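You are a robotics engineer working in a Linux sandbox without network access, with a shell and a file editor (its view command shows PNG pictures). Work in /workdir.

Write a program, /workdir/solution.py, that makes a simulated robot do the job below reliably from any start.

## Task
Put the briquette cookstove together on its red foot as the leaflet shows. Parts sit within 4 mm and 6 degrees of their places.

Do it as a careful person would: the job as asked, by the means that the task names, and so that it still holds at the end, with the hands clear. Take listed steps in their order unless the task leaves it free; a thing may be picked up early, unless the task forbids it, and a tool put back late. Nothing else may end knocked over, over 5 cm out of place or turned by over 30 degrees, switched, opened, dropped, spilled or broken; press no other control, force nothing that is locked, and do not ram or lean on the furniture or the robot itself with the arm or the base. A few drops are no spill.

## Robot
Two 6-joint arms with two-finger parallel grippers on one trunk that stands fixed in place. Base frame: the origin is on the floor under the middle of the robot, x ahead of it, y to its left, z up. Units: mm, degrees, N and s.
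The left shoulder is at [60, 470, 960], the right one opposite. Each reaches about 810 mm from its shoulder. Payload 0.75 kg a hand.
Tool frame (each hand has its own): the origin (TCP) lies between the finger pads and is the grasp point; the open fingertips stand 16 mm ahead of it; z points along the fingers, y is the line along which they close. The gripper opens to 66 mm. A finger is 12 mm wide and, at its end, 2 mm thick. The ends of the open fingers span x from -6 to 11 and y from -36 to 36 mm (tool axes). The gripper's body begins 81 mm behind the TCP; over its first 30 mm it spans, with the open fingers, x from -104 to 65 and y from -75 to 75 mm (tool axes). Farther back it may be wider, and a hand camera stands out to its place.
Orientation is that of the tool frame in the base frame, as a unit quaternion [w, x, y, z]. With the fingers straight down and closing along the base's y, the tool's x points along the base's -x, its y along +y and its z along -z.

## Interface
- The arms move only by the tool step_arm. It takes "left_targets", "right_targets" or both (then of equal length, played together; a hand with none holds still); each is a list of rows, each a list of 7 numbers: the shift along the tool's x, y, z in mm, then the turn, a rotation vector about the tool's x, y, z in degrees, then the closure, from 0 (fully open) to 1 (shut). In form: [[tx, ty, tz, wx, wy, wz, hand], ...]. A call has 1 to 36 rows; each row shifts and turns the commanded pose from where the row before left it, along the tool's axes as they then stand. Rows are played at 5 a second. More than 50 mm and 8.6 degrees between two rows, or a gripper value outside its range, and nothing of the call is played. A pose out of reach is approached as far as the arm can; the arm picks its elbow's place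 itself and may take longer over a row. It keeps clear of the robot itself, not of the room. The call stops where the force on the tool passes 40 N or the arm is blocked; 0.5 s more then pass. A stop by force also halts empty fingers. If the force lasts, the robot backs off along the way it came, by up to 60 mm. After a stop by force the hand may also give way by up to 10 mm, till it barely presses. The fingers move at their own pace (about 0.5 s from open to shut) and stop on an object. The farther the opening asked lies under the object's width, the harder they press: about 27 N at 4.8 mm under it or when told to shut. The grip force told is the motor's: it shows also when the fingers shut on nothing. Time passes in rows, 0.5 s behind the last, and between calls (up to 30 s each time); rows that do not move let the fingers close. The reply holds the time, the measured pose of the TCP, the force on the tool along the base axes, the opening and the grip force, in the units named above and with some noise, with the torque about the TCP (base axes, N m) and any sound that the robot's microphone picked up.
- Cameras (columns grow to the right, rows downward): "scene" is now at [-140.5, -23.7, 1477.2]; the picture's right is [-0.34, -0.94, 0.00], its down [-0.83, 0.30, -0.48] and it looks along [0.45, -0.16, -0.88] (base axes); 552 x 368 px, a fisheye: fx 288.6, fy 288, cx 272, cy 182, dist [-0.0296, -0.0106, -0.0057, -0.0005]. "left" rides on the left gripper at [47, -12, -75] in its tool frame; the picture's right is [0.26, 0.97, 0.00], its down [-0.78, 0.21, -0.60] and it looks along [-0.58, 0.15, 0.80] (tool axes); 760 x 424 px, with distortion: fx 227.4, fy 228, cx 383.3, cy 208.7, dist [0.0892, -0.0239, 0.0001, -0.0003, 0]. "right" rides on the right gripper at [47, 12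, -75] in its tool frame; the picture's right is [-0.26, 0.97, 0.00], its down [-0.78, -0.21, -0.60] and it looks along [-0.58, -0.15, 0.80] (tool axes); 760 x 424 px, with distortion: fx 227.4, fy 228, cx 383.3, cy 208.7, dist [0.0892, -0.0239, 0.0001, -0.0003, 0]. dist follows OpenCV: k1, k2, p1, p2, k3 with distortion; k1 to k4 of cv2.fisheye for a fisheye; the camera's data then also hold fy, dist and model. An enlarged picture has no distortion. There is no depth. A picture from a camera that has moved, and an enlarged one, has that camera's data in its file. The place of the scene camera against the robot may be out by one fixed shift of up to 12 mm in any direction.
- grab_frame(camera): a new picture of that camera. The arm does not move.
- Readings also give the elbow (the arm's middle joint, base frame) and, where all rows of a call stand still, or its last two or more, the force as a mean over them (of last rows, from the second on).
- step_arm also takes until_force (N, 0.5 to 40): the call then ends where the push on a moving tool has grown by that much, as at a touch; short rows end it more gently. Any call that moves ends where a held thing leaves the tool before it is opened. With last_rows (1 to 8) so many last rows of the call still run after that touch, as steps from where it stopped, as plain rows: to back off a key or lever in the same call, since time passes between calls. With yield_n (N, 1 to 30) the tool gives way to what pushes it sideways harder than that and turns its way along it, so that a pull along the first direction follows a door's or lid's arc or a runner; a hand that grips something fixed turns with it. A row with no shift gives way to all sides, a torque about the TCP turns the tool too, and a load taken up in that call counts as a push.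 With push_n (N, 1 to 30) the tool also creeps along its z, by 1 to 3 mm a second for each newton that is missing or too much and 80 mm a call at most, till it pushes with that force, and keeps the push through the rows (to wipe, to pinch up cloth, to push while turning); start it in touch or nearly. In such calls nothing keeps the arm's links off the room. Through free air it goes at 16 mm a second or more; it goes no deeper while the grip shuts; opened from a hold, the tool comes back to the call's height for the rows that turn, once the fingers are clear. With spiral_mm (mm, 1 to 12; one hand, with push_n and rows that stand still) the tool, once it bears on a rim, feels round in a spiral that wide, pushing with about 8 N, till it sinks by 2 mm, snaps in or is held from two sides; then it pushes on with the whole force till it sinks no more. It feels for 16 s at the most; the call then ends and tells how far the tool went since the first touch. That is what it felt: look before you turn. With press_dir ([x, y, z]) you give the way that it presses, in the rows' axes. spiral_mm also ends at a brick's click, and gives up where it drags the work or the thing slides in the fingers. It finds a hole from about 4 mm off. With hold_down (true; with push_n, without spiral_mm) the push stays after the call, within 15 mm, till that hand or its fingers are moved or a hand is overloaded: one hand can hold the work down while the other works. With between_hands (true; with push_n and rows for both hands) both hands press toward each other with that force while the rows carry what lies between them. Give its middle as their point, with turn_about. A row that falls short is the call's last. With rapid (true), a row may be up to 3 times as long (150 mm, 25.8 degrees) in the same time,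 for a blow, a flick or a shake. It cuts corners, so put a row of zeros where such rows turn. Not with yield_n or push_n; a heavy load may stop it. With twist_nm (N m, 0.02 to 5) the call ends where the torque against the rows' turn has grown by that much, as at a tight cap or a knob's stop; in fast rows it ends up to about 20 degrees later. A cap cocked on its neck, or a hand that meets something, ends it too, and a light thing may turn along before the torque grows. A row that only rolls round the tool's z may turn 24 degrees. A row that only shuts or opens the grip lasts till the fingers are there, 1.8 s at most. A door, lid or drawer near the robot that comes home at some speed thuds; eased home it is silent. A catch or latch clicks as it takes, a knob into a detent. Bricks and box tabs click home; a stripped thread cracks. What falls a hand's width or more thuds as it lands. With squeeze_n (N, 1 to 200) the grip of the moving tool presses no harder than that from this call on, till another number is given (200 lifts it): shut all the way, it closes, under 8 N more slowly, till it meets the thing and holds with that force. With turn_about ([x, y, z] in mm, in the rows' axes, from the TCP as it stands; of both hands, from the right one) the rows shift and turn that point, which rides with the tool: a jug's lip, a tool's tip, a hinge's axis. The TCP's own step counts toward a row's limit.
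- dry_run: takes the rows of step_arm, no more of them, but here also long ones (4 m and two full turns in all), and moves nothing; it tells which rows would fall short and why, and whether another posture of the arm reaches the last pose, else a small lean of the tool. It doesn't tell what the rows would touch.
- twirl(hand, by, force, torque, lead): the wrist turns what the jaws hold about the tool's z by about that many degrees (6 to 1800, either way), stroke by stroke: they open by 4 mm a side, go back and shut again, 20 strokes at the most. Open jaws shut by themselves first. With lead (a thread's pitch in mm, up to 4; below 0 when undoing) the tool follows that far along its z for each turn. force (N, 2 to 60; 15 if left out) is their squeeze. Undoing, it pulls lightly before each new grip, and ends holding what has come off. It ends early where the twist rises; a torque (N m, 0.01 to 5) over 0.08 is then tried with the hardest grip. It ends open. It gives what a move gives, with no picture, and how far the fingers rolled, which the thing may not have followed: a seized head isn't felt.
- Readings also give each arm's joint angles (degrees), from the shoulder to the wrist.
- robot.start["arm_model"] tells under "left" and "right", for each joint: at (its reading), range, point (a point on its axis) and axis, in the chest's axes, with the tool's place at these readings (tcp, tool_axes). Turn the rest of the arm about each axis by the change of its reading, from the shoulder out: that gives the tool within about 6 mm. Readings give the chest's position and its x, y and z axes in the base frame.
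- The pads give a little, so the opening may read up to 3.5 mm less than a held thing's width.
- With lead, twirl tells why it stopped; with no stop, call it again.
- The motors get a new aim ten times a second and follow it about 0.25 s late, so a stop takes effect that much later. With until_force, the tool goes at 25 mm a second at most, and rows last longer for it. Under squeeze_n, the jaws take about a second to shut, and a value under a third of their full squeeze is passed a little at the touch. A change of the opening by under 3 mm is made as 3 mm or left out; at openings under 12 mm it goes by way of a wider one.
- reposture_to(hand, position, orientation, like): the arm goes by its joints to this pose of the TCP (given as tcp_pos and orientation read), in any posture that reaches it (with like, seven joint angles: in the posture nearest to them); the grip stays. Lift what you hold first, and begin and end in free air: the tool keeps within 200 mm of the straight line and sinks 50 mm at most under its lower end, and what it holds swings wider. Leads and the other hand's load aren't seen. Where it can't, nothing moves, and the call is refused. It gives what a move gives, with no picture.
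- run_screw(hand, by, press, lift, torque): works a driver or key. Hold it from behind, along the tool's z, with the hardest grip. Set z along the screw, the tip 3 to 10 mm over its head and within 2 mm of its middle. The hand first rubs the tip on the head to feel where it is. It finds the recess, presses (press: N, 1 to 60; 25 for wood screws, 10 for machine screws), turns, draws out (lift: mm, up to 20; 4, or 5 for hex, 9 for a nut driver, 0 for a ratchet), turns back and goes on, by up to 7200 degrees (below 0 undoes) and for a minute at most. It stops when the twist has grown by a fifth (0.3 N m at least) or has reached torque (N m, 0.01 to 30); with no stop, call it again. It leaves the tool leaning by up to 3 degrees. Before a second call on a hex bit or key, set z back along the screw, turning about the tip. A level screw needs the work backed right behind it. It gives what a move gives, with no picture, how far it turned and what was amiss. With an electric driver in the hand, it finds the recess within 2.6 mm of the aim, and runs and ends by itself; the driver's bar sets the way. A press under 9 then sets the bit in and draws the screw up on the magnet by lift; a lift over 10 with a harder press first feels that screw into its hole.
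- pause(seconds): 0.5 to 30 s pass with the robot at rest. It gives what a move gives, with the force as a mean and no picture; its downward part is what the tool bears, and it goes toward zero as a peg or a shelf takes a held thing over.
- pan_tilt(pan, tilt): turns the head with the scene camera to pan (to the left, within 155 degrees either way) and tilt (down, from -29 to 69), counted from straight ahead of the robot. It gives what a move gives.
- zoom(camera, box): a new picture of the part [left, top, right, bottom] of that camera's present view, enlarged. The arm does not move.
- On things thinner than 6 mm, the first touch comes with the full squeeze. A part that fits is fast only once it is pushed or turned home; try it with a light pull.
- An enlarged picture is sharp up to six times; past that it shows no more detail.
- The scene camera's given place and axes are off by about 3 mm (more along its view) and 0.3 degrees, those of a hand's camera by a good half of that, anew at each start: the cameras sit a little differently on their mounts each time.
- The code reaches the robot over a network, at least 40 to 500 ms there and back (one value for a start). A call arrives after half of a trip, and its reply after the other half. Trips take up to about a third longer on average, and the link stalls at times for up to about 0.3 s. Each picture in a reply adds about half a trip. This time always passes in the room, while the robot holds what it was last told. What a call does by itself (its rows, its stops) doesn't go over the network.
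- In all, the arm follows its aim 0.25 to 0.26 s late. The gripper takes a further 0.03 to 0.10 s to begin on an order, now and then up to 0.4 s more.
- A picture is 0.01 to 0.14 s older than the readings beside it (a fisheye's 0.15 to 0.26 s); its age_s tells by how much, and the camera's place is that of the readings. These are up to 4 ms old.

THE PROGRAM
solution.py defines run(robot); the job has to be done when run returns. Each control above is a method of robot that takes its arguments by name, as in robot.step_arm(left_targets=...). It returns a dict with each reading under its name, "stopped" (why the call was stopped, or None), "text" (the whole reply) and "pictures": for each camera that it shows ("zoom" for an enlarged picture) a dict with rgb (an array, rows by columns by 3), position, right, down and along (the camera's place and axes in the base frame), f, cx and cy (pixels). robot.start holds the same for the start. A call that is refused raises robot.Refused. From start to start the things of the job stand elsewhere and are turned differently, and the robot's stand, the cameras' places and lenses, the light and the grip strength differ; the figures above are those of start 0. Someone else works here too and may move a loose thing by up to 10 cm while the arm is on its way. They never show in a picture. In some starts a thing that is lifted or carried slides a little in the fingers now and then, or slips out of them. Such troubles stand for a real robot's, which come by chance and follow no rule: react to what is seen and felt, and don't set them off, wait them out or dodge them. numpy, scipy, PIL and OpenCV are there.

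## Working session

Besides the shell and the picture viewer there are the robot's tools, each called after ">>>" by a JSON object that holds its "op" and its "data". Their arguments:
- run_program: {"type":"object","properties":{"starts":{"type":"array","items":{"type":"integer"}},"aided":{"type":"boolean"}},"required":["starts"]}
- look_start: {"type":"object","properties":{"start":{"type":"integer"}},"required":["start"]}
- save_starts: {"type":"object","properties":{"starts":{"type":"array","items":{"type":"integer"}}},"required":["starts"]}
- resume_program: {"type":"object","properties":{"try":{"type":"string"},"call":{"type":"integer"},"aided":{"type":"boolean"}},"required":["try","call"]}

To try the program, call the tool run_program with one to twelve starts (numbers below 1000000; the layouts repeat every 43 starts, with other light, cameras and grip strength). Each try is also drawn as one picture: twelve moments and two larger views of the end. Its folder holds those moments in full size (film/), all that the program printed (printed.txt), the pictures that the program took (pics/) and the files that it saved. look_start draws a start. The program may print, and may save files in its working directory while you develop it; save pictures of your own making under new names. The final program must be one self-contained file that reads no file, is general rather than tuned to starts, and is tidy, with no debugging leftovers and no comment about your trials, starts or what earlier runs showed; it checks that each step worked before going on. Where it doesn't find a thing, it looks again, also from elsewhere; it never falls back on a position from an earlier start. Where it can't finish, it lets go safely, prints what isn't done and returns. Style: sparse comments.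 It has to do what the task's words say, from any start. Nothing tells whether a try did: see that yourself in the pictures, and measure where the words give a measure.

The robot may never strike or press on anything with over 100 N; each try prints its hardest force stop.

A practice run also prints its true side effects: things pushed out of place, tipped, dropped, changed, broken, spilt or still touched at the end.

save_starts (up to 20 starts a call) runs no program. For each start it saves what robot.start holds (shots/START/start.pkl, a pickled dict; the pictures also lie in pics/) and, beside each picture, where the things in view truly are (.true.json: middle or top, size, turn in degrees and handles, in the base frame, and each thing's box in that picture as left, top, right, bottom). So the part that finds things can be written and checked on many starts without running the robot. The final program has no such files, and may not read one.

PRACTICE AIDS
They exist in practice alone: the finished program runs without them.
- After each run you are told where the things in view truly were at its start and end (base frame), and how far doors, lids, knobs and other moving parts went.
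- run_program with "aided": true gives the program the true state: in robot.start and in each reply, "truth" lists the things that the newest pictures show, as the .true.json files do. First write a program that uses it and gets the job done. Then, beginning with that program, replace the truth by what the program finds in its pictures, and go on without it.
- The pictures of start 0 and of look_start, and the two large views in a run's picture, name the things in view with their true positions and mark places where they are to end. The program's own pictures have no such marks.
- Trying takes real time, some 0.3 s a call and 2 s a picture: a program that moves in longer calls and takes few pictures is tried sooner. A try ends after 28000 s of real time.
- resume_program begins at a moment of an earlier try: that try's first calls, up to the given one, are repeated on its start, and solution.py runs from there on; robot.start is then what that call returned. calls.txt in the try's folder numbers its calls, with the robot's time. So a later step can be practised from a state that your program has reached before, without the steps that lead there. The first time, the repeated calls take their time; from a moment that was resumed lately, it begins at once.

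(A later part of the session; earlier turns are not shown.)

>>> {"op": "run_program", "data": {"starts": [1,51,59,62,43,45,47,48,49,50,56,60]}}

```text
start 1: the program ran to its end; ended at 831 s after 500 calls; force stops 0; side effects: none; picture: runs/028_start1/film.png
truly, at the start (base frame, mm): stove foot middle [428.0, -20.0, 756.0], turned -97.0 degrees; ash cup middle [632.0, -67.0, 751.0], turned -164.0 degrees; pillar middle [362.0, 294.0, 778.0], turned -81.0 degrees; pillar middle [370.0, 246.0, 778.0], turned -81.0 degrees; pillar middle [378.0, 199.0, 778.0], turned -81.0 degrees; grate middle [513.0, 180.0, 749.0], turned -133.0 degrees; clay liner middle [538.0, 374.0, 776.0], turned 83.0 degrees; stove jacket middle [563.0, -244.0, 790.0], turned 17.0 degrees; top ring middle [585.0, -451.0, 755.0], turned -82.0 degrees; pot rest middle [356.0, -245.0, 770.0], turned -107.0 degrees; pot rest middle [342.0, -290.0, 770.0], turned -107.0 degrees; pot rest middle [328.0, -336.0, 770.0], turned -107.0 degrees; pillar block middle [370.0, 246.0, 753.0], turned -81.0 degrees; slotted holder middle [342.0, -290.0, 751.0], turned -107.0 degrees
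truly, at the end (base frame, mm): stove foot middle [428.0, -20.0, 756.0], turned -97.0 degrees; ash cup middle [428.0, -20.0, 765.0], turned 160.0 degrees; pillar middle [488.0, -28.0, 786.0], turned -38.0 degrees; grate middle [438.0, -22.0, 815.0], turned -97.0 degrees; stove jacket middle [428.0, -20.0, 861.0], turned 105.0 degrees; top ring middle [428.0, -19.0, 918.0], turned 23.0 degrees; pot rest middle [467.0, -24.0, 936.0], turned -97.0 degrees; pot rest middle [404.0, -50.0, 936.0], turned -37.0 degrees; pot rest middle [413.0, 18.0, 936.0], turned -157.0 degrees; slotted holder middle [342.0, -290.0, 751.0], turned -106.0 degrees; pillar block middle [371.0, 247.0, 753.0], turned -80.0 degrees

start 51: the program ran to its end; ended at 862 s after 620 calls; force stops 0; side effects: none; picture: runs/028_start51/film.png
truly, at the start (base frame, mm): stove foot middle [414.0, -121.0, 756.0], turned -5.0 degrees; ash cup middle [562.0, 9.0, 751.0], turned -134.0 degrees; pillar middle [365.0, 216.0, 778.0], turned -118.0 degrees; pillar middle [343.0, 173.0, 778.0], turned -118.0 degrees; pillar middle [321.0, 130.0, 778.0], turned -118.0 degrees; grate middle [499.0, 180.0, 749.0], turned -5.0 degrees; clay liner middle [525.0, 380.0, 776.0], turned 46.0 degrees; stove jacket middle [587.0, -176.0, 790.0], turned -39.0 degrees; top ring middle [506.0, -390.0, 755.0], turned 29.0 degrees; pot rest middle [368.0, -275.0, 770.0], turned -105.0 degrees; pot rest middle [355.0, -321.0, 770.0], turned -105.0 degrees; pot rest middle [343.0, -368.0, 770.0], turned -105.0 degrees; slotted holder middle [355.0, -321.0, 751.0], turned -105.0 degrees; pillar block middle [343.0, 173.0, 753.0], turned -118.0 degrees
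truly, at the end (base frame, mm): stove foot middle [361.0, -45.0, 756.0], turned 36.0 degrees; ash cup middle [362.0, -44.0, 765.0], turned -173.0 degrees; grate middle [356.0, -37.0, 815.0], turned 36.0 degrees; stove jacket middle [362.0, -46.0, 861.0], turned -20.0 degrees; top ring middle [363.0, -46.0, 918.0], turned 35.0 degrees; pot rest middle [403.0, -42.0, 936.0], turned -85.0 degrees; pot rest middle [340.0, -13.0, 936.0], turned 35.0 degrees; pot rest middle [346.0, -83.0, 936.0], turned -25.0 degrees; slotted holder middle [354.0, -320.0, 751.0], turned -105.0 degrees

start 59: the program ran to its end; ended at 974 s after 665 calls; force stops 0; side effects: none; picture: runs/028_start59/film.png
truly, at the start (base frame, mm): stove foot middle [552.0, 22.0, 756.0], turned 167.0 degrees; ash cup middle [435.0, 237.0, 751.0], turned -67.0 degrees; pillar middle [414.0, 422.0, 778.0], turned -80.0 degrees; pillar middle [422.0, 374.0, 778.0], turned -80.0 degrees; pillar middle [430.0, 327.0, 778.0], turned -80.0 degrees; grate middle [634.0, 237.0, 749.0], turned -86.0 degrees; clay liner middle [599.0, 392.0, 776.0], turned 35.0 degrees; stove jacket middle [636.0, -197.0, 790.0], turned 113.0 degrees; pot rest middle [467.0, -192.0, 770.0], turned -91.0 degrees; pot rest middle [466.0, -240.0, 770.0], turned -91.0 degrees; pot rest middle [465.0, -288.0, 770.0], turned -91.0 degrees; pillar block middle [422.0, 374.0, 753.0], turned -80.0 degrees; slotted holder middle [466.0, -240.0, 751.0], turned -91.0 degrees
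truly, at the end (base frame, mm): stove foot middle [450.0, -22.0, 756.0], turned -128.0 degrees; grate middle [457.0, -28.0, 815.0], turned -128.0 degrees; stove jacket middle [449.0, -22.0, 861.0], turned 150.0 degrees; top ring middle [448.0, -22.0, 918.0], turned -9.0 degrees; pot rest middle [454.0, 17.0, 936.0], turned -10.0 degrees; pot rest middle [479.0, -47.0, 936.0], turned -129.0 degrees; pot rest middle [411.0, -37.0, 936.0], turned -69.0 degrees; pillar block middle [424.0, 371.0, 753.0], turned -80.0 degrees

start 62: the program ran to its end; ended at 926 s after 612 calls; force stops 0; side effects: none; picture: runs/028_start62/film.png
truly, at the start (base frame, mm): stove foot middle [500.0, 6.0, 756.0], turned -78.0 degrees; ash cup middle [352.0, -43.0, 751.0], turned -104.0 degrees; pillar middle [327.0, 344.0, 778.0], turned -85.0 degrees; pillar middle [331.0, 296.0, 778.0], turned -85.0 degrees; pillar middle [335.0, 248.0, 778.0], turned -85.0 degrees; grate middle [529.0, 202.0, 749.0], turned 69.0 degrees; clay liner middle [658.0, 369.0, 776.0], turned -89.0 degrees; stove jacket middle [511.0, -188.0, 790.0], turned -119.0 degrees; top ring middle [525.0, -345.0, 755.0], turned -156.0 degrees; pot rest middle [379.0, -270.0, 770.0], turned -106.0 degrees; pot rest middle [366.0, -317.0, 770.0], turned -106.0 degrees; pot rest middle [353.0, -363.0, 770.0], turned -106.0 degrees; pillar block middle [331.0, 296.0, 753.0], turned -85.0 degrees; slotted holder middle [366.0, -317.0, 751.0], turned -106.0 degrees
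truly, at the end (base frame, mm): stove foot middle [426.0, -22.0, 756.0], turned -107.0 degrees; grate middle [424.0, -13.0, 815.0], turned 13.0 degrees; stove jacket middle [426.0, -22.0, 861.0], turned -137.0 degrees; top ring middle [426.0, -22.0, 918.0], turned 132.0 degrees; pot rest middle [417.0, 17.0, 936.0], turned 12.0 degrees; pot rest middle [396.0, -49.0, 936.0], turned -48.0 degrees; pot rest middle [464.0, -35.0, 936.0], turned -108.0 degrees; pillar block middle [331.0, 297.0, 753.0], turned -86.0 degrees; slotted holder middle [366.0, -317.0, 751.0], turned -106.0 degrees

start 43: the program ran to its end; ended at 824 s after 607 calls; force stops 0; side effects: none; picture: runs/028_start43/film.png
truly, at the start (base frame, mm): stove foot middle [559.0, 2.0, 756.0], turned -93.0 degrees; ash cup middle [411.0, -43.0, 751.0], turned -24.0 degrees; pillar middle [402.0, 397.0, 778.0], turned -97.0 degrees; pillar middle [395.0, 349.0, 778.0], turned -97.0 degrees; pillar middle [389.0, 301.0, 778.0], turned -97.0 degrees; grate middle [614.0, 197.0, 749.0], turned 70.0 degrees; clay liner middle [622.0, 340.0, 776.0], turned -174.0 degrees; stove jacket middle [521.0, -171.0, 790.0], turned -87.0 degrees; top ring middle [581.0, -454.0, 755.0], turned -176.0 degrees; pot rest middle [375.0, -201.0, 770.0], turned -90.0 degrees; pot rest middle [375.0, -249.0, 770.0], turned -90.0 degrees; pot rest middle [374.0, -297.0, 770.0], turned -90.0 degrees; pillar block middle [395.0, 349.0, 753.0], turned -97.0 degrees; slotted holder middle [375.0, -249.0, 751.0], turned -90.0 degrees
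truly, at the end (base frame, mm): stove foot middle [425.0, -21.0, 756.0], turned -135.0 degrees; grate middle [427.0, -12.0, 815.0], turned -15.0 degrees; stove jacket middle [424.0, -21.0, 861.0], turned -117.0 degrees; top ring middle [423.0, -21.0, 918.0], turned -135.0 degrees; pot rest middle [433.0, 18.0, 936.0], turned -15.0 degrees; pot rest middle [451.0, -49.0, 936.0], turned -135.0 degrees; pot rest middle [384.0, -31.0, 936.0], turned -75.0 degrees; pillar block middle [395.0, 349.0, 753.0], turned -97.0 degrees

start 45: the program ran to its end; ended at 841 s after 632 calls; force stops 0; side effects: none; picture: runs/028_start45/film.png
truly, at the start (base frame, mm): stove foot middle [534.0, -18.0, 756.0], turned 93.0 degrees; ash cup middle [385.0, -19.0, 751.0], turned 2.0 degrees; pillar middle [372.0, 343.0, 778.0], turned -66.0 degrees; pillar middle [392.0, 300.0, 778.0], turned -66.0 degrees; pillar middle [411.0, 256.0, 778.0], turned -66.0 degrees; grate middle [559.0, 210.0, 749.0], turned -125.0 degrees; clay liner middle [411.0, 479.0, 776.0], turned -59.0 degrees; stove jacket middle [547.0, -184.0, 790.0], turned -100.0 degrees; top ring middle [658.0, -403.0, 755.0], turned 170.0 degrees; pot rest middle [382.0, -221.0, 770.0], turned -76.0 degrees; pot rest middle [393.0, -268.0, 770.0], turned -76.0 degrees; pot rest middle [405.0, -314.0, 770.0], turned -76.0 degrees; pillar block middle [392.0, 300.0, 753.0], turned -66.0 degrees; slotted holder middle [393.0, -268.0, 751.0], turned -76.0 degrees
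truly, at the end (base frame, mm): stove foot middle [407.0, -28.0, 756.0], turned 98.0 degrees; ash cup middle [408.0, -27.0, 765.0], turned -16.0 degrees; pillar middle [444.0, -75.0, 786.0], turned -20.0 degrees; grate middle [397.0, -29.0, 815.0], turned 98.0 degrees; stove jacket middle [407.0, -27.0, 861.0], turned -46.0 degrees; top ring middle [406.0, -26.0, 918.0], turned -142.0 degrees; pot rest middle [421.0, 11.0, 936.0], turned -22.0 degrees; pot rest middle [431.0, -57.0, 936.0], turned -142.0 degrees; pot rest middle [366.0, -32.0, 936.0], turned -82.0 degrees; pillar block middle [396.0, 300.0, 753.0], turned -65.0 degrees; slotted holder middle [391.0, -269.0, 751.0], turned -75.0 degrees

start 47: the program ran to its end; ended at 1061 s after 661 calls; force stops 0; side effects: none; picture: runs/028_start47/film.png
truly, at the start (base frame, mm): stove foot middle [464.0, -180.0, 756.0], turned 173.0 degrees; ash cup middle [627.0, -168.0, 751.0], turned -47.0 degrees; pillar middle [386.0, 282.0, 778.0], turned -66.0 degrees; pillar middle [424.0, 194.0, 778.0], turned -66.0 degrees; grate middle [612.0, 95.0, 749.0], turned -140.0 degrees; clay liner middle [437.0, -3.0, 776.0], turned 40.0 degrees; stove jacket middle [664.0, -298.0, 790.0], turned -157.0 degrees; top ring middle [540.0, -465.0, 755.0], turned -101.0 degrees; pot rest middle [403.0, -364.0, 770.0], turned -92.0 degrees; pot rest middle [401.0, -412.0, 770.0], turned -92.0 degrees; pot rest middle [399.0, -460.0, 770.0], turned -92.0 degrees; pillar block middle [405.0, 238.0, 753.0], turned -66.0 degrees; slotted holder middle [401.0, -412.0, 751.0], turned -92.0 degrees
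truly, at the end (base frame, mm): stove foot middle [400.0, -27.0, 756.0], turned 143.0 degrees; ash cup middle [401.0, -26.0, 765.0], turned -69.0 degrees; grate middle [394.0, -35.0, 815.0], turned 143.0 degrees; clay liner middle [401.0, -26.0, 847.0], turned -16.0 degrees; stove jacket middle [401.0, -28.0, 861.0], turned 3.0 degrees; top ring middle [402.0, -28.0, 918.0], turned -98.0 degrees; pot rest middle [441.0, -34.0, 936.0], turned -98.0 degrees; pot rest middle [387.0, 9.0, 936.0], turned -158.0 degrees; pot rest middle [377.0, -59.0, 936.0], turned -39.0 degrees; slotted holder middle [402.0, -413.0, 751.0], turned -93.0 degrees

start 48: the program ran to its end; ended at 849 s after 626 calls; force stops 0; side effects: none; picture: runs/028_start48/film.png
truly, at the start (base frame, mm): stove foot middle [586.0, -78.0, 756.0], turned -161.0 degrees; ash cup middle [428.0, 93.0, 751.0], turned 93.0 degrees; pillar middle [473.0, 267.0, 778.0], turned -122.0 degrees; pillar middle [448.0, 226.0, 778.0], turned -122.0 degrees; pillar middle [422.0, 185.0, 778.0], turned -122.0 degrees; grate middle [620.0, 169.0, 749.0], turned 108.0 degrees; clay liner middle [621.0, 348.0, 776.0], turned -85.0 degrees; stove jacket middle [413.0, -57.0, 790.0], turned 3.0 degrees; top ring middle [653.0, -398.0, 755.0], turned 76.0 degrees; pot rest middle [466.0, -247.0, 770.0], turned -119.0 degrees; pot rest middle [443.0, -289.0, 770.0], turned -119.0 degrees; pot rest middle [419.0, -331.0, 770.0], turned -119.0 degrees; pillar block middle [448.0, 226.0, 753.0], turned -122.0 degrees; slotted holder middle [443.0, -289.0, 751.0], turned -119.0 degrees
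truly, at the end (base frame, mm): stove foot middle [457.0, -39.0, 756.0], turned -170.0 degrees; ash cup middle [456.0, -38.0, 765.0], turned 28.0 degrees; pillar middle [468.0, -98.0, 786.0], turned -95.0 degrees; pillar middle [401.0, -18.0, 786.0], turned -140.0 degrees; pillar middle [503.0, 0.0, 786.0], turned -81.0 degrees; grate middle [448.0, -36.0, 815.0], turned 70.0 degrees; clay liner middle [456.0, -39.0, 847.0], turned -91.0 degrees; stove jacket middle [457.0, -40.0, 861.0], turned -47.0 degrees; top ring middle [457.0, -41.0, 918.0], turned 70.0 degrees; pot rest middle [488.0, -15.0, 936.0], turned -50.0 degrees; pot rest middle [419.0, -27.0, 936.0], turned -110.0 degrees; pot rest middle [464.0, -80.0, 936.0], turned 10.0 degrees; slotted holder middle [444.0, -286.0, 751.0], turned -119.0 degrees

start 49: the program ran to its end; ended at 856 s after 604 calls; force stops 0; side effects: none; picture: runs/028_start49/film.png
truly, at the start (base frame, mm): stove foot middle [523.0, -128.0, 756.0], turned -157.0 degrees; ash cup middle [350.0, -8.0, 751.0], turned -96.0 degrees; pillar middle [387.0, 325.0, 778.0], turned -104.0 degrees; pillar middle [376.0, 278.0, 778.0], turned -104.0 degrees; pillar middle [364.0, 232.0, 778.0], turned -104.0 degrees; grate middle [565.0, 98.0, 749.0], turned -84.0 degrees; clay liner middle [508.0, 349.0, 776.0], turned -135.0 degrees; stove jacket middle [640.0, -373.0, 790.0], turned 22.0 degrees; top ring middle [384.0, -570.0, 755.0], turned 20.0 degrees; pot rest middle [368.0, -295.0, 770.0], turned -108.0 degrees; pot rest middle [353.0, -340.0, 770.0], turned -108.0 degrees; pot rest middle [338.0, -386.0, 770.0], turned -108.0 degrees; pillar block middle [376.0, 278.0, 753.0], turned -104.0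 degrees; slotted holder middle [353.0, -340.0, 751.0], turned -108.0 degrees
truly, at the end (base frame, mm): stove foot middle [400.0, -11.0, 756.0], turned 168.0 degrees; ash cup middle [401.0, -11.0, 765.0], turned -109.0 degrees; grate middle [409.0, -8.0, 815.0], turned -72.0 degrees; stove jacket middle [400.0, -12.0, 861.0], turned 55.0 degrees; top ring middle [400.0, -13.0, 918.0], turned 48.0 degrees; pot rest middle [439.0, -1.0, 936.0], turned -72.0 degrees; pot rest middle [392.0, -52.0, 936.0], turned -12.0 degrees; pot rest middle [371.0, 14.0, 936.0], turned -132.0 degrees; slotted holder middle [357.0, -337.0, 751.0], turned -107.0 degrees; pillar block middle [375.0, 279.0, 753.0], turned -104.0 degrees

start 50: the program ran to its end; ended at 849 s after 503 calls; force stops 0; side effects: none; picture: runs/028_start50/film.png
truly, at the start (base frame, mm): stove foot middle [378.0, -29.0, 756.0], turned -73.0 degrees; ash cup middle [536.0, -107.0, 751.0], turned 26.0 degrees; pillar middle [294.0, 235.0, 778.0], turned -69.0 degrees; pillar middle [311.0, 190.0, 778.0], turned -69.0 degrees; pillar middle [329.0, 145.0, 778.0], turned -69.0 degrees; grate middle [483.0, 194.0, 749.0], turned -1.0 degrees; clay liner middle [646.0, 247.0, 776.0], turned -139.0 degrees; stove jacket middle [467.0, -283.0, 790.0], turned 71.0 degrees; top ring middle [493.0, -464.0, 755.0], turned -98.0 degrees; pot rest middle [343.0, -314.0, 770.0], turned -100.0 degrees; pot rest middle [335.0, -362.0, 770.0], turned -100.0 degrees; pot rest middle [327.0, -409.0, 770.0], turned -100.0 degrees; pillar block middle [311.0, 190.0, 753.0], turned -69.0 degrees; slotted holder middle [335.0, -362.0, 751.0], turned -100.0 degrees
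truly, at the end (base frame, mm): stove foot middle [378.0, -29.0, 756.0], turned -73.0 degrees; ash cup middle [378.0, -29.0, 765.0], turned 23.0 degrees; pillar middle [334.0, 12.0, 786.0], turned -88.0 degrees; pillar middle [365.0, -87.0, 786.0], turned -26.0 degrees; grate middle [371.0, -22.0, 815.0], turned 47.0 degrees; clay liner middle [379.0, -28.0, 847.0], turned 163.0 degrees; stove jacket middle [378.0, -29.0, 861.0], turned 70.0 degrees; top ring middle [377.0, -29.0, 918.0], turned -73.0 degrees; pot rest middle [347.0, -1.0, 936.0], turned -133.0 degrees; pot rest middle [415.0, -17.0, 936.0], turned -73.0 degrees; pot rest middle [368.0, -67.0, 936.0], turned -13.0 degrees; slotted holder middle [334.0, -362.0, 751.0], turned -100.0 degrees

start 56: the program ran to its end; ended at 1257 s after 655 calls; force stops 0; side effects: none; picture: runs/028_start56/film.png
truly, at the start (base frame, mm): stove foot middle [533.0, -20.0, 756.0], turned 84.0 degrees; ash cup middle [343.0, -61.0, 751.0], turned 16.0 degrees; pillar middle [352.0, 372.0, 778.0], turned -97.0 degrees; pillar middle [347.0, 324.0, 778.0], turned -97.0 degrees; pillar middle [341.0, 277.0, 778.0], turned -97.0 degrees; grate middle [530.0, 151.0, 749.0], turned -92.0 degrees; clay liner middle [494.0, 333.0, 776.0], turned -8.0 degrees; stove jacket middle [630.0, -215.0, 790.0], turned -179.0 degrees; top ring middle [678.0, -411.0, 755.0], turned 170.0 degrees; pot rest middle [314.0, -271.0, 770.0], turned -81.0 degrees; pot rest middle [321.0, -319.0, 770.0], turned -81.0 degrees; pot rest middle [329.0, -366.0, 770.0], turned -81.0 degrees; pillar block middle [347.0, 324.0, 753.0], turned -97.0 degrees; slotted holder middle [321.0, -319.0, 751.0], turned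 -81.0 degrees
truly, at the end (base frame, mm): stove foot middle [409.0, -18.0, 756.0], turned 87.0 degrees; ash cup middle [409.0, -17.0, 765.0], turned 43.0 degrees; grate middle [413.0, -26.0, 815.0], turned -153.0 degrees; clay liner middle [408.0, -18.0, 847.0], turned -73.0 degrees; stove jacket middle [410.0, -18.0, 861.0], turned -165.0 degrees; top ring middle [409.0, -18.0, 918.0], turned -153.0 degrees; pot rest middle [431.0, 15.0, 936.0], turned 147.0 degrees; pot rest middle [369.0, -16.0, 936.0], turned -93.0 degrees; pot rest middle [427.0, -54.0, 936.0], turned -153.0 degrees; slotted holder middle [324.0, -319.0, 751.0], turned -81.0 degrees; pillar block middle [346.0, 324.0, 753.0], turned -96.0 degrees

start 60: the program ran to its end; ended at 812 s after 635 calls; force stops 0; side effects: none; picture: runs/028_start60/film.png
truly, at the start (base frame, mm): stove foot middle [523.0, -59.0, 756.0], turned 146.0 degrees; ash cup middle [382.0, 165.0, 751.0], turned -44.0 degrees; pillar middle [371.0, 352.0, 778.0], turned -76.0 degrees; pillar middle [383.0, 305.0, 778.0], turned -76.0 degrees; pillar middle [394.0, 258.0, 778.0], turned -76.0 degrees; grate middle [645.0, 170.0, 749.0], turned -93.0 degrees; clay liner middle [502.0, 191.0, 776.0], turned -5.0 degrees; stove jacket middle [450.0, -502.0, 790.0], turned 121.0 degrees; top ring middle [671.0, -457.0, 755.0], turned -170.0 degrees; pot rest middle [391.0, -246.0, 770.0], turned -107.0 degrees; pot rest middle [377.0, -292.0, 770.0], turned -107.0 degrees; pot rest middle [363.0, -338.0, 770.0], turned -107.0 degrees; pillar block middle [383.0, 305.0, 753.0], turned -76.0 degrees; slotted holder middle [377.0, -292.0, 751.0], turned -107.0 degrees
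truly, at the end (base frame, mm): stove foot middle [409.0, -20.0, 756.0], turned 172.0 degrees; ash cup middle [409.0, -21.0, 765.0], turned -112.0 degrees; pillar middle [362.0, 17.0, 786.0], turned -94.0 degrees; pillar middle [465.0, 2.0, 786.0], turned -41.0 degrees; pillar middle [400.0, -79.0, 786.0], turned -40.0 degrees; grate middle [418.0, -16.0, 815.0], turned -68.0 degrees; clay liner middle [409.0, -21.0, 847.0], turned 19.0 degrees; stove jacket middle [410.0, -20.0, 861.0], turned -113.0 degrees; top ring middle [411.0, -19.0, 918.0], turned -68.0 degrees; pot rest middle [448.0, -4.0, 936.0], turned -68.0 degrees; pot rest middle [405.0, -59.0, 936.0], turned -8.0 degrees; pot rest middle [379.0, 5.0, 936.0], turned -129.0 degrees; pillar block middle [383.0, 305.0, 753.0], turned -76.0 degrees; slotted holder middle [380.0, -291.0, 751.0], turned -105.0 degrees
```

```bash
cd /workdir && for r in runs/028_start*; do echo "== $r $(cat $r/printed.txt | head -3)"; grep "TROUBLE\|STOPPED\|TEXT\|wiggled" $r/log.txt | cut -c1-150; tail -1 $r/log.txt; done
```

```text
== runs/028_start1 
500  830 real 1095.5 cpu 99.54
== runs/028_start43 
607  824 real 1143.47 cpu 108.38
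== runs/028_start45 
315  386    wiggled
335  404    wiggled
632  841 real 1300.32 cpu 136.7
== runs/028_start47 
125  177 TROUBLE the cup is not seen where it should be
259  398    wiggled
661 1061 real 1373.21 cpu 113.0
== runs/028_start48 
626  849 real 1240.72 cpu 116.3
== runs/028_start49 
604  856 real 1349.17 cpu 153.4
== runs/028_start50 
503  848 real 1134.32 cpu 121.6
== runs/028_start51 
318  378 TROUBLE the liner slid in the fingers
386  473 STOPPED stopped in row 5 (right hand): the held thing left the tool; the commanded pose is now the measured one
386  473 TROUBLE the right arm was stopped in row 5 (right hand): the held thing left the tool; the commanded pose is now the measured one
559  762    wiggled
620  862 real 1308.83 cpu 157.39
== runs/028_start56 
353  593 STOPPED stopped in row 7 (left hand): the held thing left the tool; the commanded pose is now the measured one
353  593 TROUBLE the left arm was stopped in row 7 (left hand): the held thing left the tool; the commanded pose is now the measured one
655 1257 real 1668.94 cpu 204.22
== runs/028_start59 
 90  126 STOPPED stopped in row 5 (left hand): the held thing left the tool; the commanded pose is now the measured one
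 90  126 TROUBLE the left arm was stopped in row 5 (left hand): the held thing left the tool; the commanded pose is now the measured one
445  637 STOPPED stopped in row 6 (right hand): the held thing left the tool; the commanded pose is now the measured one
445  637 TROUBLE the right arm was stopped in row 6 (right hand): the held thing left the tool; the commanded pose is now the measured one
558  806 STOPPED stopped in row 7 (right hand): the held thing left the tool; the commanded pose is now the measured one
558  806 TROUBLE the right arm was stopped in row 7 (right hand): the held thing left the tool; the commanded pose is now the measured one
665  974 real 1297.38 cpu 102.74
== runs/028_start60 
166  197    wiggled
210  252    wiggled
256  309    wiggled
558  701    wiggled
571  719 TROUBLE the ring does not sit right
635  812 real 1202.46 cpu 107.1
== runs/028_start62 
143  184 TROUBLE the grate has been moved
234  316    wiggled
612  926 real 1318.15 cpu 159.92
```

```bash
cd /workdir && cat dev/lk.py; export OMP_NUM_THREADS=1; python dev/lk.py 028 0.72 | cut -c1-220 | head -50
```

```text
import re,glob,sys,numpy as np
from collections import defaultdict
run=sys.argv[1]
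for f in sorted(glob.glob(f'/workdir/runs/{run}_start*/log.txt')):
    groups=defaultdict(list)
    for l in open(f):
        m=re.match(r'\s*(\d+)\s+\d+\s+look(\d+) (\S+) \[(.*?)\] (.*) all (\S+)(?: m\S+)? firm (.*)',l)
        if m: groups[int(m[1])].append((m[2],m[3],m[4],re.findall(r'\|(\w) ([\d.]+)/(\d+) d([\d.]+),([\d.]+)',m[5]),float(m[6]),[float(x) for x in m[7].split()],l))
    n=0
    for call,g in groups.items():
        def merit(e):
            nb=len(e[1].split('+')); v=np.array([[float(x[1]),int(x[2])] for x in e[3]]).reshape(nb,-1,2)
            sup=(v[...,0]*v[...,1]).sum(1)/np.maximum(v[...,1].sum(1),1)
            return (min(s-.8*max(.6-fm,0) for s,fm in zip(sup,e[5]))+e[4])/2
        full=[e for e in g if e[1]==g[0][1]]
        b=max(full,key=merit); n+=1
        worst=min([float(x[1]) for x in b[3] if int(x[2])>=25] or [1])
        if merit(b)<float(sys.argv[2]) or worst<.55: print(f.split('/')[3],len(g),'m%.2f'%merit(b),b[6].rstrip()[:170])
    print(f.split('/')[3],n,'looks')
028_start1 92 looks
028_start43 2 m0.72 553  730    look123 rest [3.3, 2.9] |r 0.95/121 d0.4,0.4|l 0.66/143 d0.4,0.4 all 0.87 m0.72 firm 0.32
028_start43 118 looks
028_start45 122 looks
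028_start47 2 m-0.15 125  177    look031 cup [6.6] |r 0.05/311 d0.8,0.5 all 0.10 m-0.36 firm 0.03
028_start47 129 looks
028_start48 117 looks
028_start49 5 m0.70 393  512    look097 jacket [12.0] |r 0.70/82 d1.3,0.7 all 0.70 m0.70 firm 0.61
028_start49 122 looks
028_start50 92 looks
028_start51 116 looks
028_start56 118 looks
028_start59 116 looks
028_start60 124 looks
028_start62 1 m0.89 449  661    look101 ring+jacket [1.4, 3.6] |r 0.98/112 d0.1,0.2|l 0.96/143 d1.7,0.3|r 0.48/25 d1.0,0.3|l 0.90/210 d1.2,0.1 all 0.93 m0.89 firm 0.96 0.67
028_start62 111 looks
```

```bash
cd /workdir && sed -n '/^353/,/^400/p' runs/028_start56/log.txt | cut -c1-170 | head -30; echo; awk '$1>=535 && $1<=600' runs/028_start60/log.txt | cut -c1-190; echo; awk '$1>=545 && $1<=580' runs/028_start59/log.txt | cut -c1-170
```

```text
353  593 STOPPED stopped in row 7 (left hand): the held thing left the tool; the commanded pose is now the measured one
353  593 TROUBLE the left arm was stopped in row 7 (left hand): the held thing left the tool; the commanded pose is now the measured one
363  605 find liner [464.2 267.8 740.    0.   -0.    0. ] 0.99 163.0
366  605 plan left liner 0.35 width 8 low 52 tilt 9.0
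368  617    look075 liner [5.7] |l 0.99/165 d1.2,0.1 all 0.99 m0.99 firm 0.96
370  619    look076 liner [1.9] |l 0.99/154 d0.2,0.0 all 0.99 m0.99 firm 0.96
374  626 at grip [ 0.1  0.5 -1. ]
377  630    look077 liner [9.0] |l 0.97/137 d1.6,0.9 all 0.96 m0.96 firm 0.89
377  630 held [ 1.5 -0.6  0.2  0.1 -0.4 -0.8] 8.0
381  645    look078 liner+grate [2.5, 4.6] |l 0.99/137 d0.4,0.4|r 0.84/171 d1.8,0.3|l 0.91/88 d1.3,0.2|r 0.73/97 d1.4,0.2 all 0.88 m0.85 firm 0.81 0.71
381  645    look079 grate [8.7] |l 0.90/88 d0.9,0.3 all 0.89 m0.89 firm 0.77
381  645    look080 grate [9.9] |r 0.70/97 d1.3,0.1 all 0.83 m0.77 firm 0.65
381  645    look081 liner+grate [24.4, 24.6] |l 0.97/135 d1.6,4.2|r 0.87/173 d2.6,4.2|l 0.90/88 d0.3,0.0|r 0.73/97 d1.0,0.0 all 0.88 m0.85 firm 0.83 0.69
381  645    look082 liner+grate [25.8, 26.0] |l 0.97/138 d9.7,3.5|r 0.83/173 d10.6,3.5|l 0.90/88 d0.3,0.0|r 0.73/97 d1.0,0.0 all 0.87 m0.84 firm 0.81 0.69
381  645    look083 liner+grate [27.3, 27.5] |l 0.51/138 d2.0,0.8|r 0.32/171 d2.2,0.8|l 0.90/88 d0.0,0.0|r 0.70/97 d0.1,0.0 all 0.68 m0.15 firm 0.11 0.71
381  645    look084 liner+grate [23.0, 23.2] |l 0.97/138 d8.5,3.4|r 0.84/173 d7.9,3.4|l 0.90/88 d0.3,0.0|r 0.73/97 d1.0,0.0 all 0.87 m0.84 firm 0.82 0.69
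381  645 align [-1.3  1.1 34.8] 0.78
385  678    look085 liner+grate [2.5, 3.0] |l 0.99/135 d0.2,0.2|r 0.84/182 d0.8,0.2|l 0.89/87 d0.3,0.2|r 0.75/101 d0.3,0.0 all 0.88 m0.85 firm 0.72 0.73
385  678    look086 grate [8.2] |l 0.90/87 d0.7,0.3 all 0.89 m0.89 firm 0.74
385  678    look087 grate [9.4] |r 0.74/101 d0.8,0.1 all 0.86 m0.80 firm 0.70
385  678    look088 liner+grate [24.4, 24.5] |l 0.99/135 d1.7,3.8|r 0.84/182 d2.5,3.9|l 0.89/87 d0.5,0.1|r 0.73/101 d0.7,0.0 all 0.87 m0.84 firm 0.71 0.71
385  678    look089 liner+grate [25.8, 25.9] |l 0.99/135 d9.8,4.1|r 0.85/179 d10.8,4.1|l 0.89/87 d0.5,0.1|r 0.74/101 d0.7,0.0 all 0.88 m0.85 firm 0.71 0.71
385  678    look090 liner+grate [27.3, 27.4] |l 0.57/109 d1.7,0.4|r 0.30/110 d1.8,0.3|l 0.83/95 d0.1,0.1|r 0.74/101 d0.1,0.0 all 0.74 m0.16 firm 0.04 0.69
385  678    look091 liner+grate [23.0, 23.0] |l 0.99/137 d8.3,3.4|r 0.84/180 d7.6,3.4|l 0.89/87 d0.4,0.0|r 0.75/101 d0.7,0.0 all 0.88 m0.85 firm 0.73 0.74
385  678 align [-2.3  0.  22.8] 0.42
390  713    look092 liner+grate [2.5, 3.1] |l 0.98/135 d0.1,0.1|r 0.87/176 d0.3,0.1|l 0.88/85 d0.3,0.1|r 0.76/101 d0.1,0.0 all 0.88 m0.85 firm 0.79 0.73
390  713 align [-0.7  0.1 15.9] 0.3
391  717    down [-0.4  1.2  9.3] [ 1.5 -1.4  1.2]
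392  718    down [-0.2  1.2  2.4] [ 4.  -4.8  1. ]
393  719    down [-0.2  0.5  2.1] [-0.4  2.6  0.1]

537  670    look125 rest [5.5] |r 0.93/118 d0.6,0.3 all 0.96 m0.95 firm 0.86
537  670 held [-0.1  0.   0.6  0.2 -0.1  0.2] 4.8
542  686    look126 rest+ring [1.4, 3.2] |r 0.98/119 d0.2,0.3|l 0.90/153 d1.6,0.7|r 0.89/97 d1.6,0.1|l 1.00/67 d0.9,0.4 all 0.96 m0.94 firm 0.86 0.83
542  686 align [ 5.6 -0.2 31.7] 1.09
546  689    look127 rest+ring [1.1, 1.7] |r 0.98/120 d0.1,0.1|l 0.89/152 d0.6,0.1|r 0.98/97 d0.4,0.1|l 0.98/59 d0.4,0.0 all 0.95 m0.94 firm 0.80 0.95
546  689 align [ 1.9 -0.6 25. ] 0.51
550  692    look128 rest+ring [1.0, 1.5] |r 0.99/121 d0.1,0.2|l 0.93/151 d0.2,0.2|r 0.97/98 d0.3,0.0|l 0.98/47 d0.2,0.0 all 0.97 m0.96 firm 0.90 0.95
550  692 align [ 1.2 -0.1 17. ] 0.55
551  694    down [-0.9  0.3 16.1] [6.4 7.4 0.9]
552  694    down [ 0.4 -0.4 13. ] [6.7 8.  2. ]
553  696    down [-0.2  0.7 11.3] [-2.5 -3.2  6.9]
554  696    down [ 0.2  1.2 11.1] [ 1.9  2.4 16.4]
555  697    down [ 0.4  1.1 11. ] [ 1.4  4.5 18.6]
557  697    look129 rest+ring [5.3, 5.5] |r 1.00/103 d0.2,0.3|l 0.98/126 d0.7,0.3|r 0.97/101 d1.4,0.3|l 1.00/43 d1.2,0.2 all 0.99 m0.99 firm 0.95 0.96
557  697 align [ 0.4  0.3 11.2] 0.31
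558  701    wiggled
560  701    look130 rest+ring [5.3, 5.4] |r 1.00/92 d0.5,0.6|l 0.96/102 d0.2,0.6|r 0.98/90 d2.4,0.3|l 1.00/47 d1.9,0.3 all 0.98 m0.98 firm 0.92 0.97
560  701 align [-0.9 -0.4  0.3] 1.54
565  706    look131 rest [3.3, 2.9] |r 0.98/128 d0.6,0.1|l 1.00/146 d0.5,0.2 all 0.96 m0.97 firm 0.92
565  706    look132 rest [5.0, 4.8] |r 0.98/129 d0.8,1.4|l 0.99/146 d0.5,1.3 all 0.96 m0.97 firm 0.92
565  706 released rest [ 0.3 -0.2  0.1 -0.1  0.1  0. ] 0.97
571  719    look133 ring [5.6, 6.2] |l 0.99/111 d0.4,0.2|r 0.88/133 d0.9,0.0 all 0.95 m0.96 firm 0.93
571  719    look134 ring [7.6, 7.9] |l 0.99/111 d0.1,0.1|r 0.88/133 d0.9,0.2 all 0.95 m0.96 firm 0.93
571  719    look135 ring [5.6, 6.2] |l 0.99/111 d0.4,0.2|r 0.88/133 d0.9,0.1 all 0.95 m0.96 firm 0.93
571  719    look136 ring [7.6, 7.9] |l 0.99/111 d0.3,0.2|r 0.88/133 d0.6,0.1 all 0.95 m0.96 firm 0.93
571  719 released ring [-0.5 -0.3 -0.  -0.   0.  -3.9] 0.96
571  719 TROUBLE the ring does not sit right
580  732 plan right ring 0.42 width 44 low 18 tilt 18.0
582  738    look137 ring [2.3] |r 0.88/105 d0.7,0.1 all 0.89 m0.87 firm 0.56
585  741    look138 ring [1.3] |r 0.88/88 d0.2,0.1 all 0.89 m0.86 firm 0.53
587  744 at grip [0.1 0.1 0. ]
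592  749    look139 ring [7.5] |r 0.97/89 d0.4,0.3 all 0.89 m0.93 firm 0.79
592  749 held [ 0.  -0.2  0.3 -0.2  0.3 -0.1] 43.7
596  755    look140 ring+jacket [1.3, 3.4] |r 0.98/93 d0.1,0.1|l 0.99/143 d1.0,0.2|r 0.29/14 d0.4,0.1|l 0.97/191 d0.7,0.2 all 0.94 m0.89 firm 0.92 0.48
596  755 align [ 1.8  0.1 39.4] 0.08

546  786 plan right rest 1.82 width 42 low 28 tilt 27.0
548  792    look113 rest [5.3] |r 1.00/123 d1.6,0.1 all 0.89 m0.95 firm 1.00
552  797    look114 rest [1.4] |r 1.00/126 d0.5,0.1 all 1.00 m1.00 firm 1.00
556  802 at grip [-1.2 -0.3 -1.1]
558  806 STOPPED stopped in row 7 (right hand): the held thing left the tool; the commanded pose is now the measured one
558  806 TROUBLE the right arm was stopped in row 7 (right hand): the held thing left the tool; the commanded pose is now the measured one
573  822 plan right rest 1.81 width 42 low 28 tilt 27.0
575  832    look115 rest [5.5] |r 0.99/124 d1.6,0.3 all 0.92 m0.95 firm 0.95
577  834    look116 rest [1.3] |r 1.00/128 d0.3,0.1 all 1.00 m1.00 firm 1.00
580  838 at grip [-0.7 -0.  -0.3]
```

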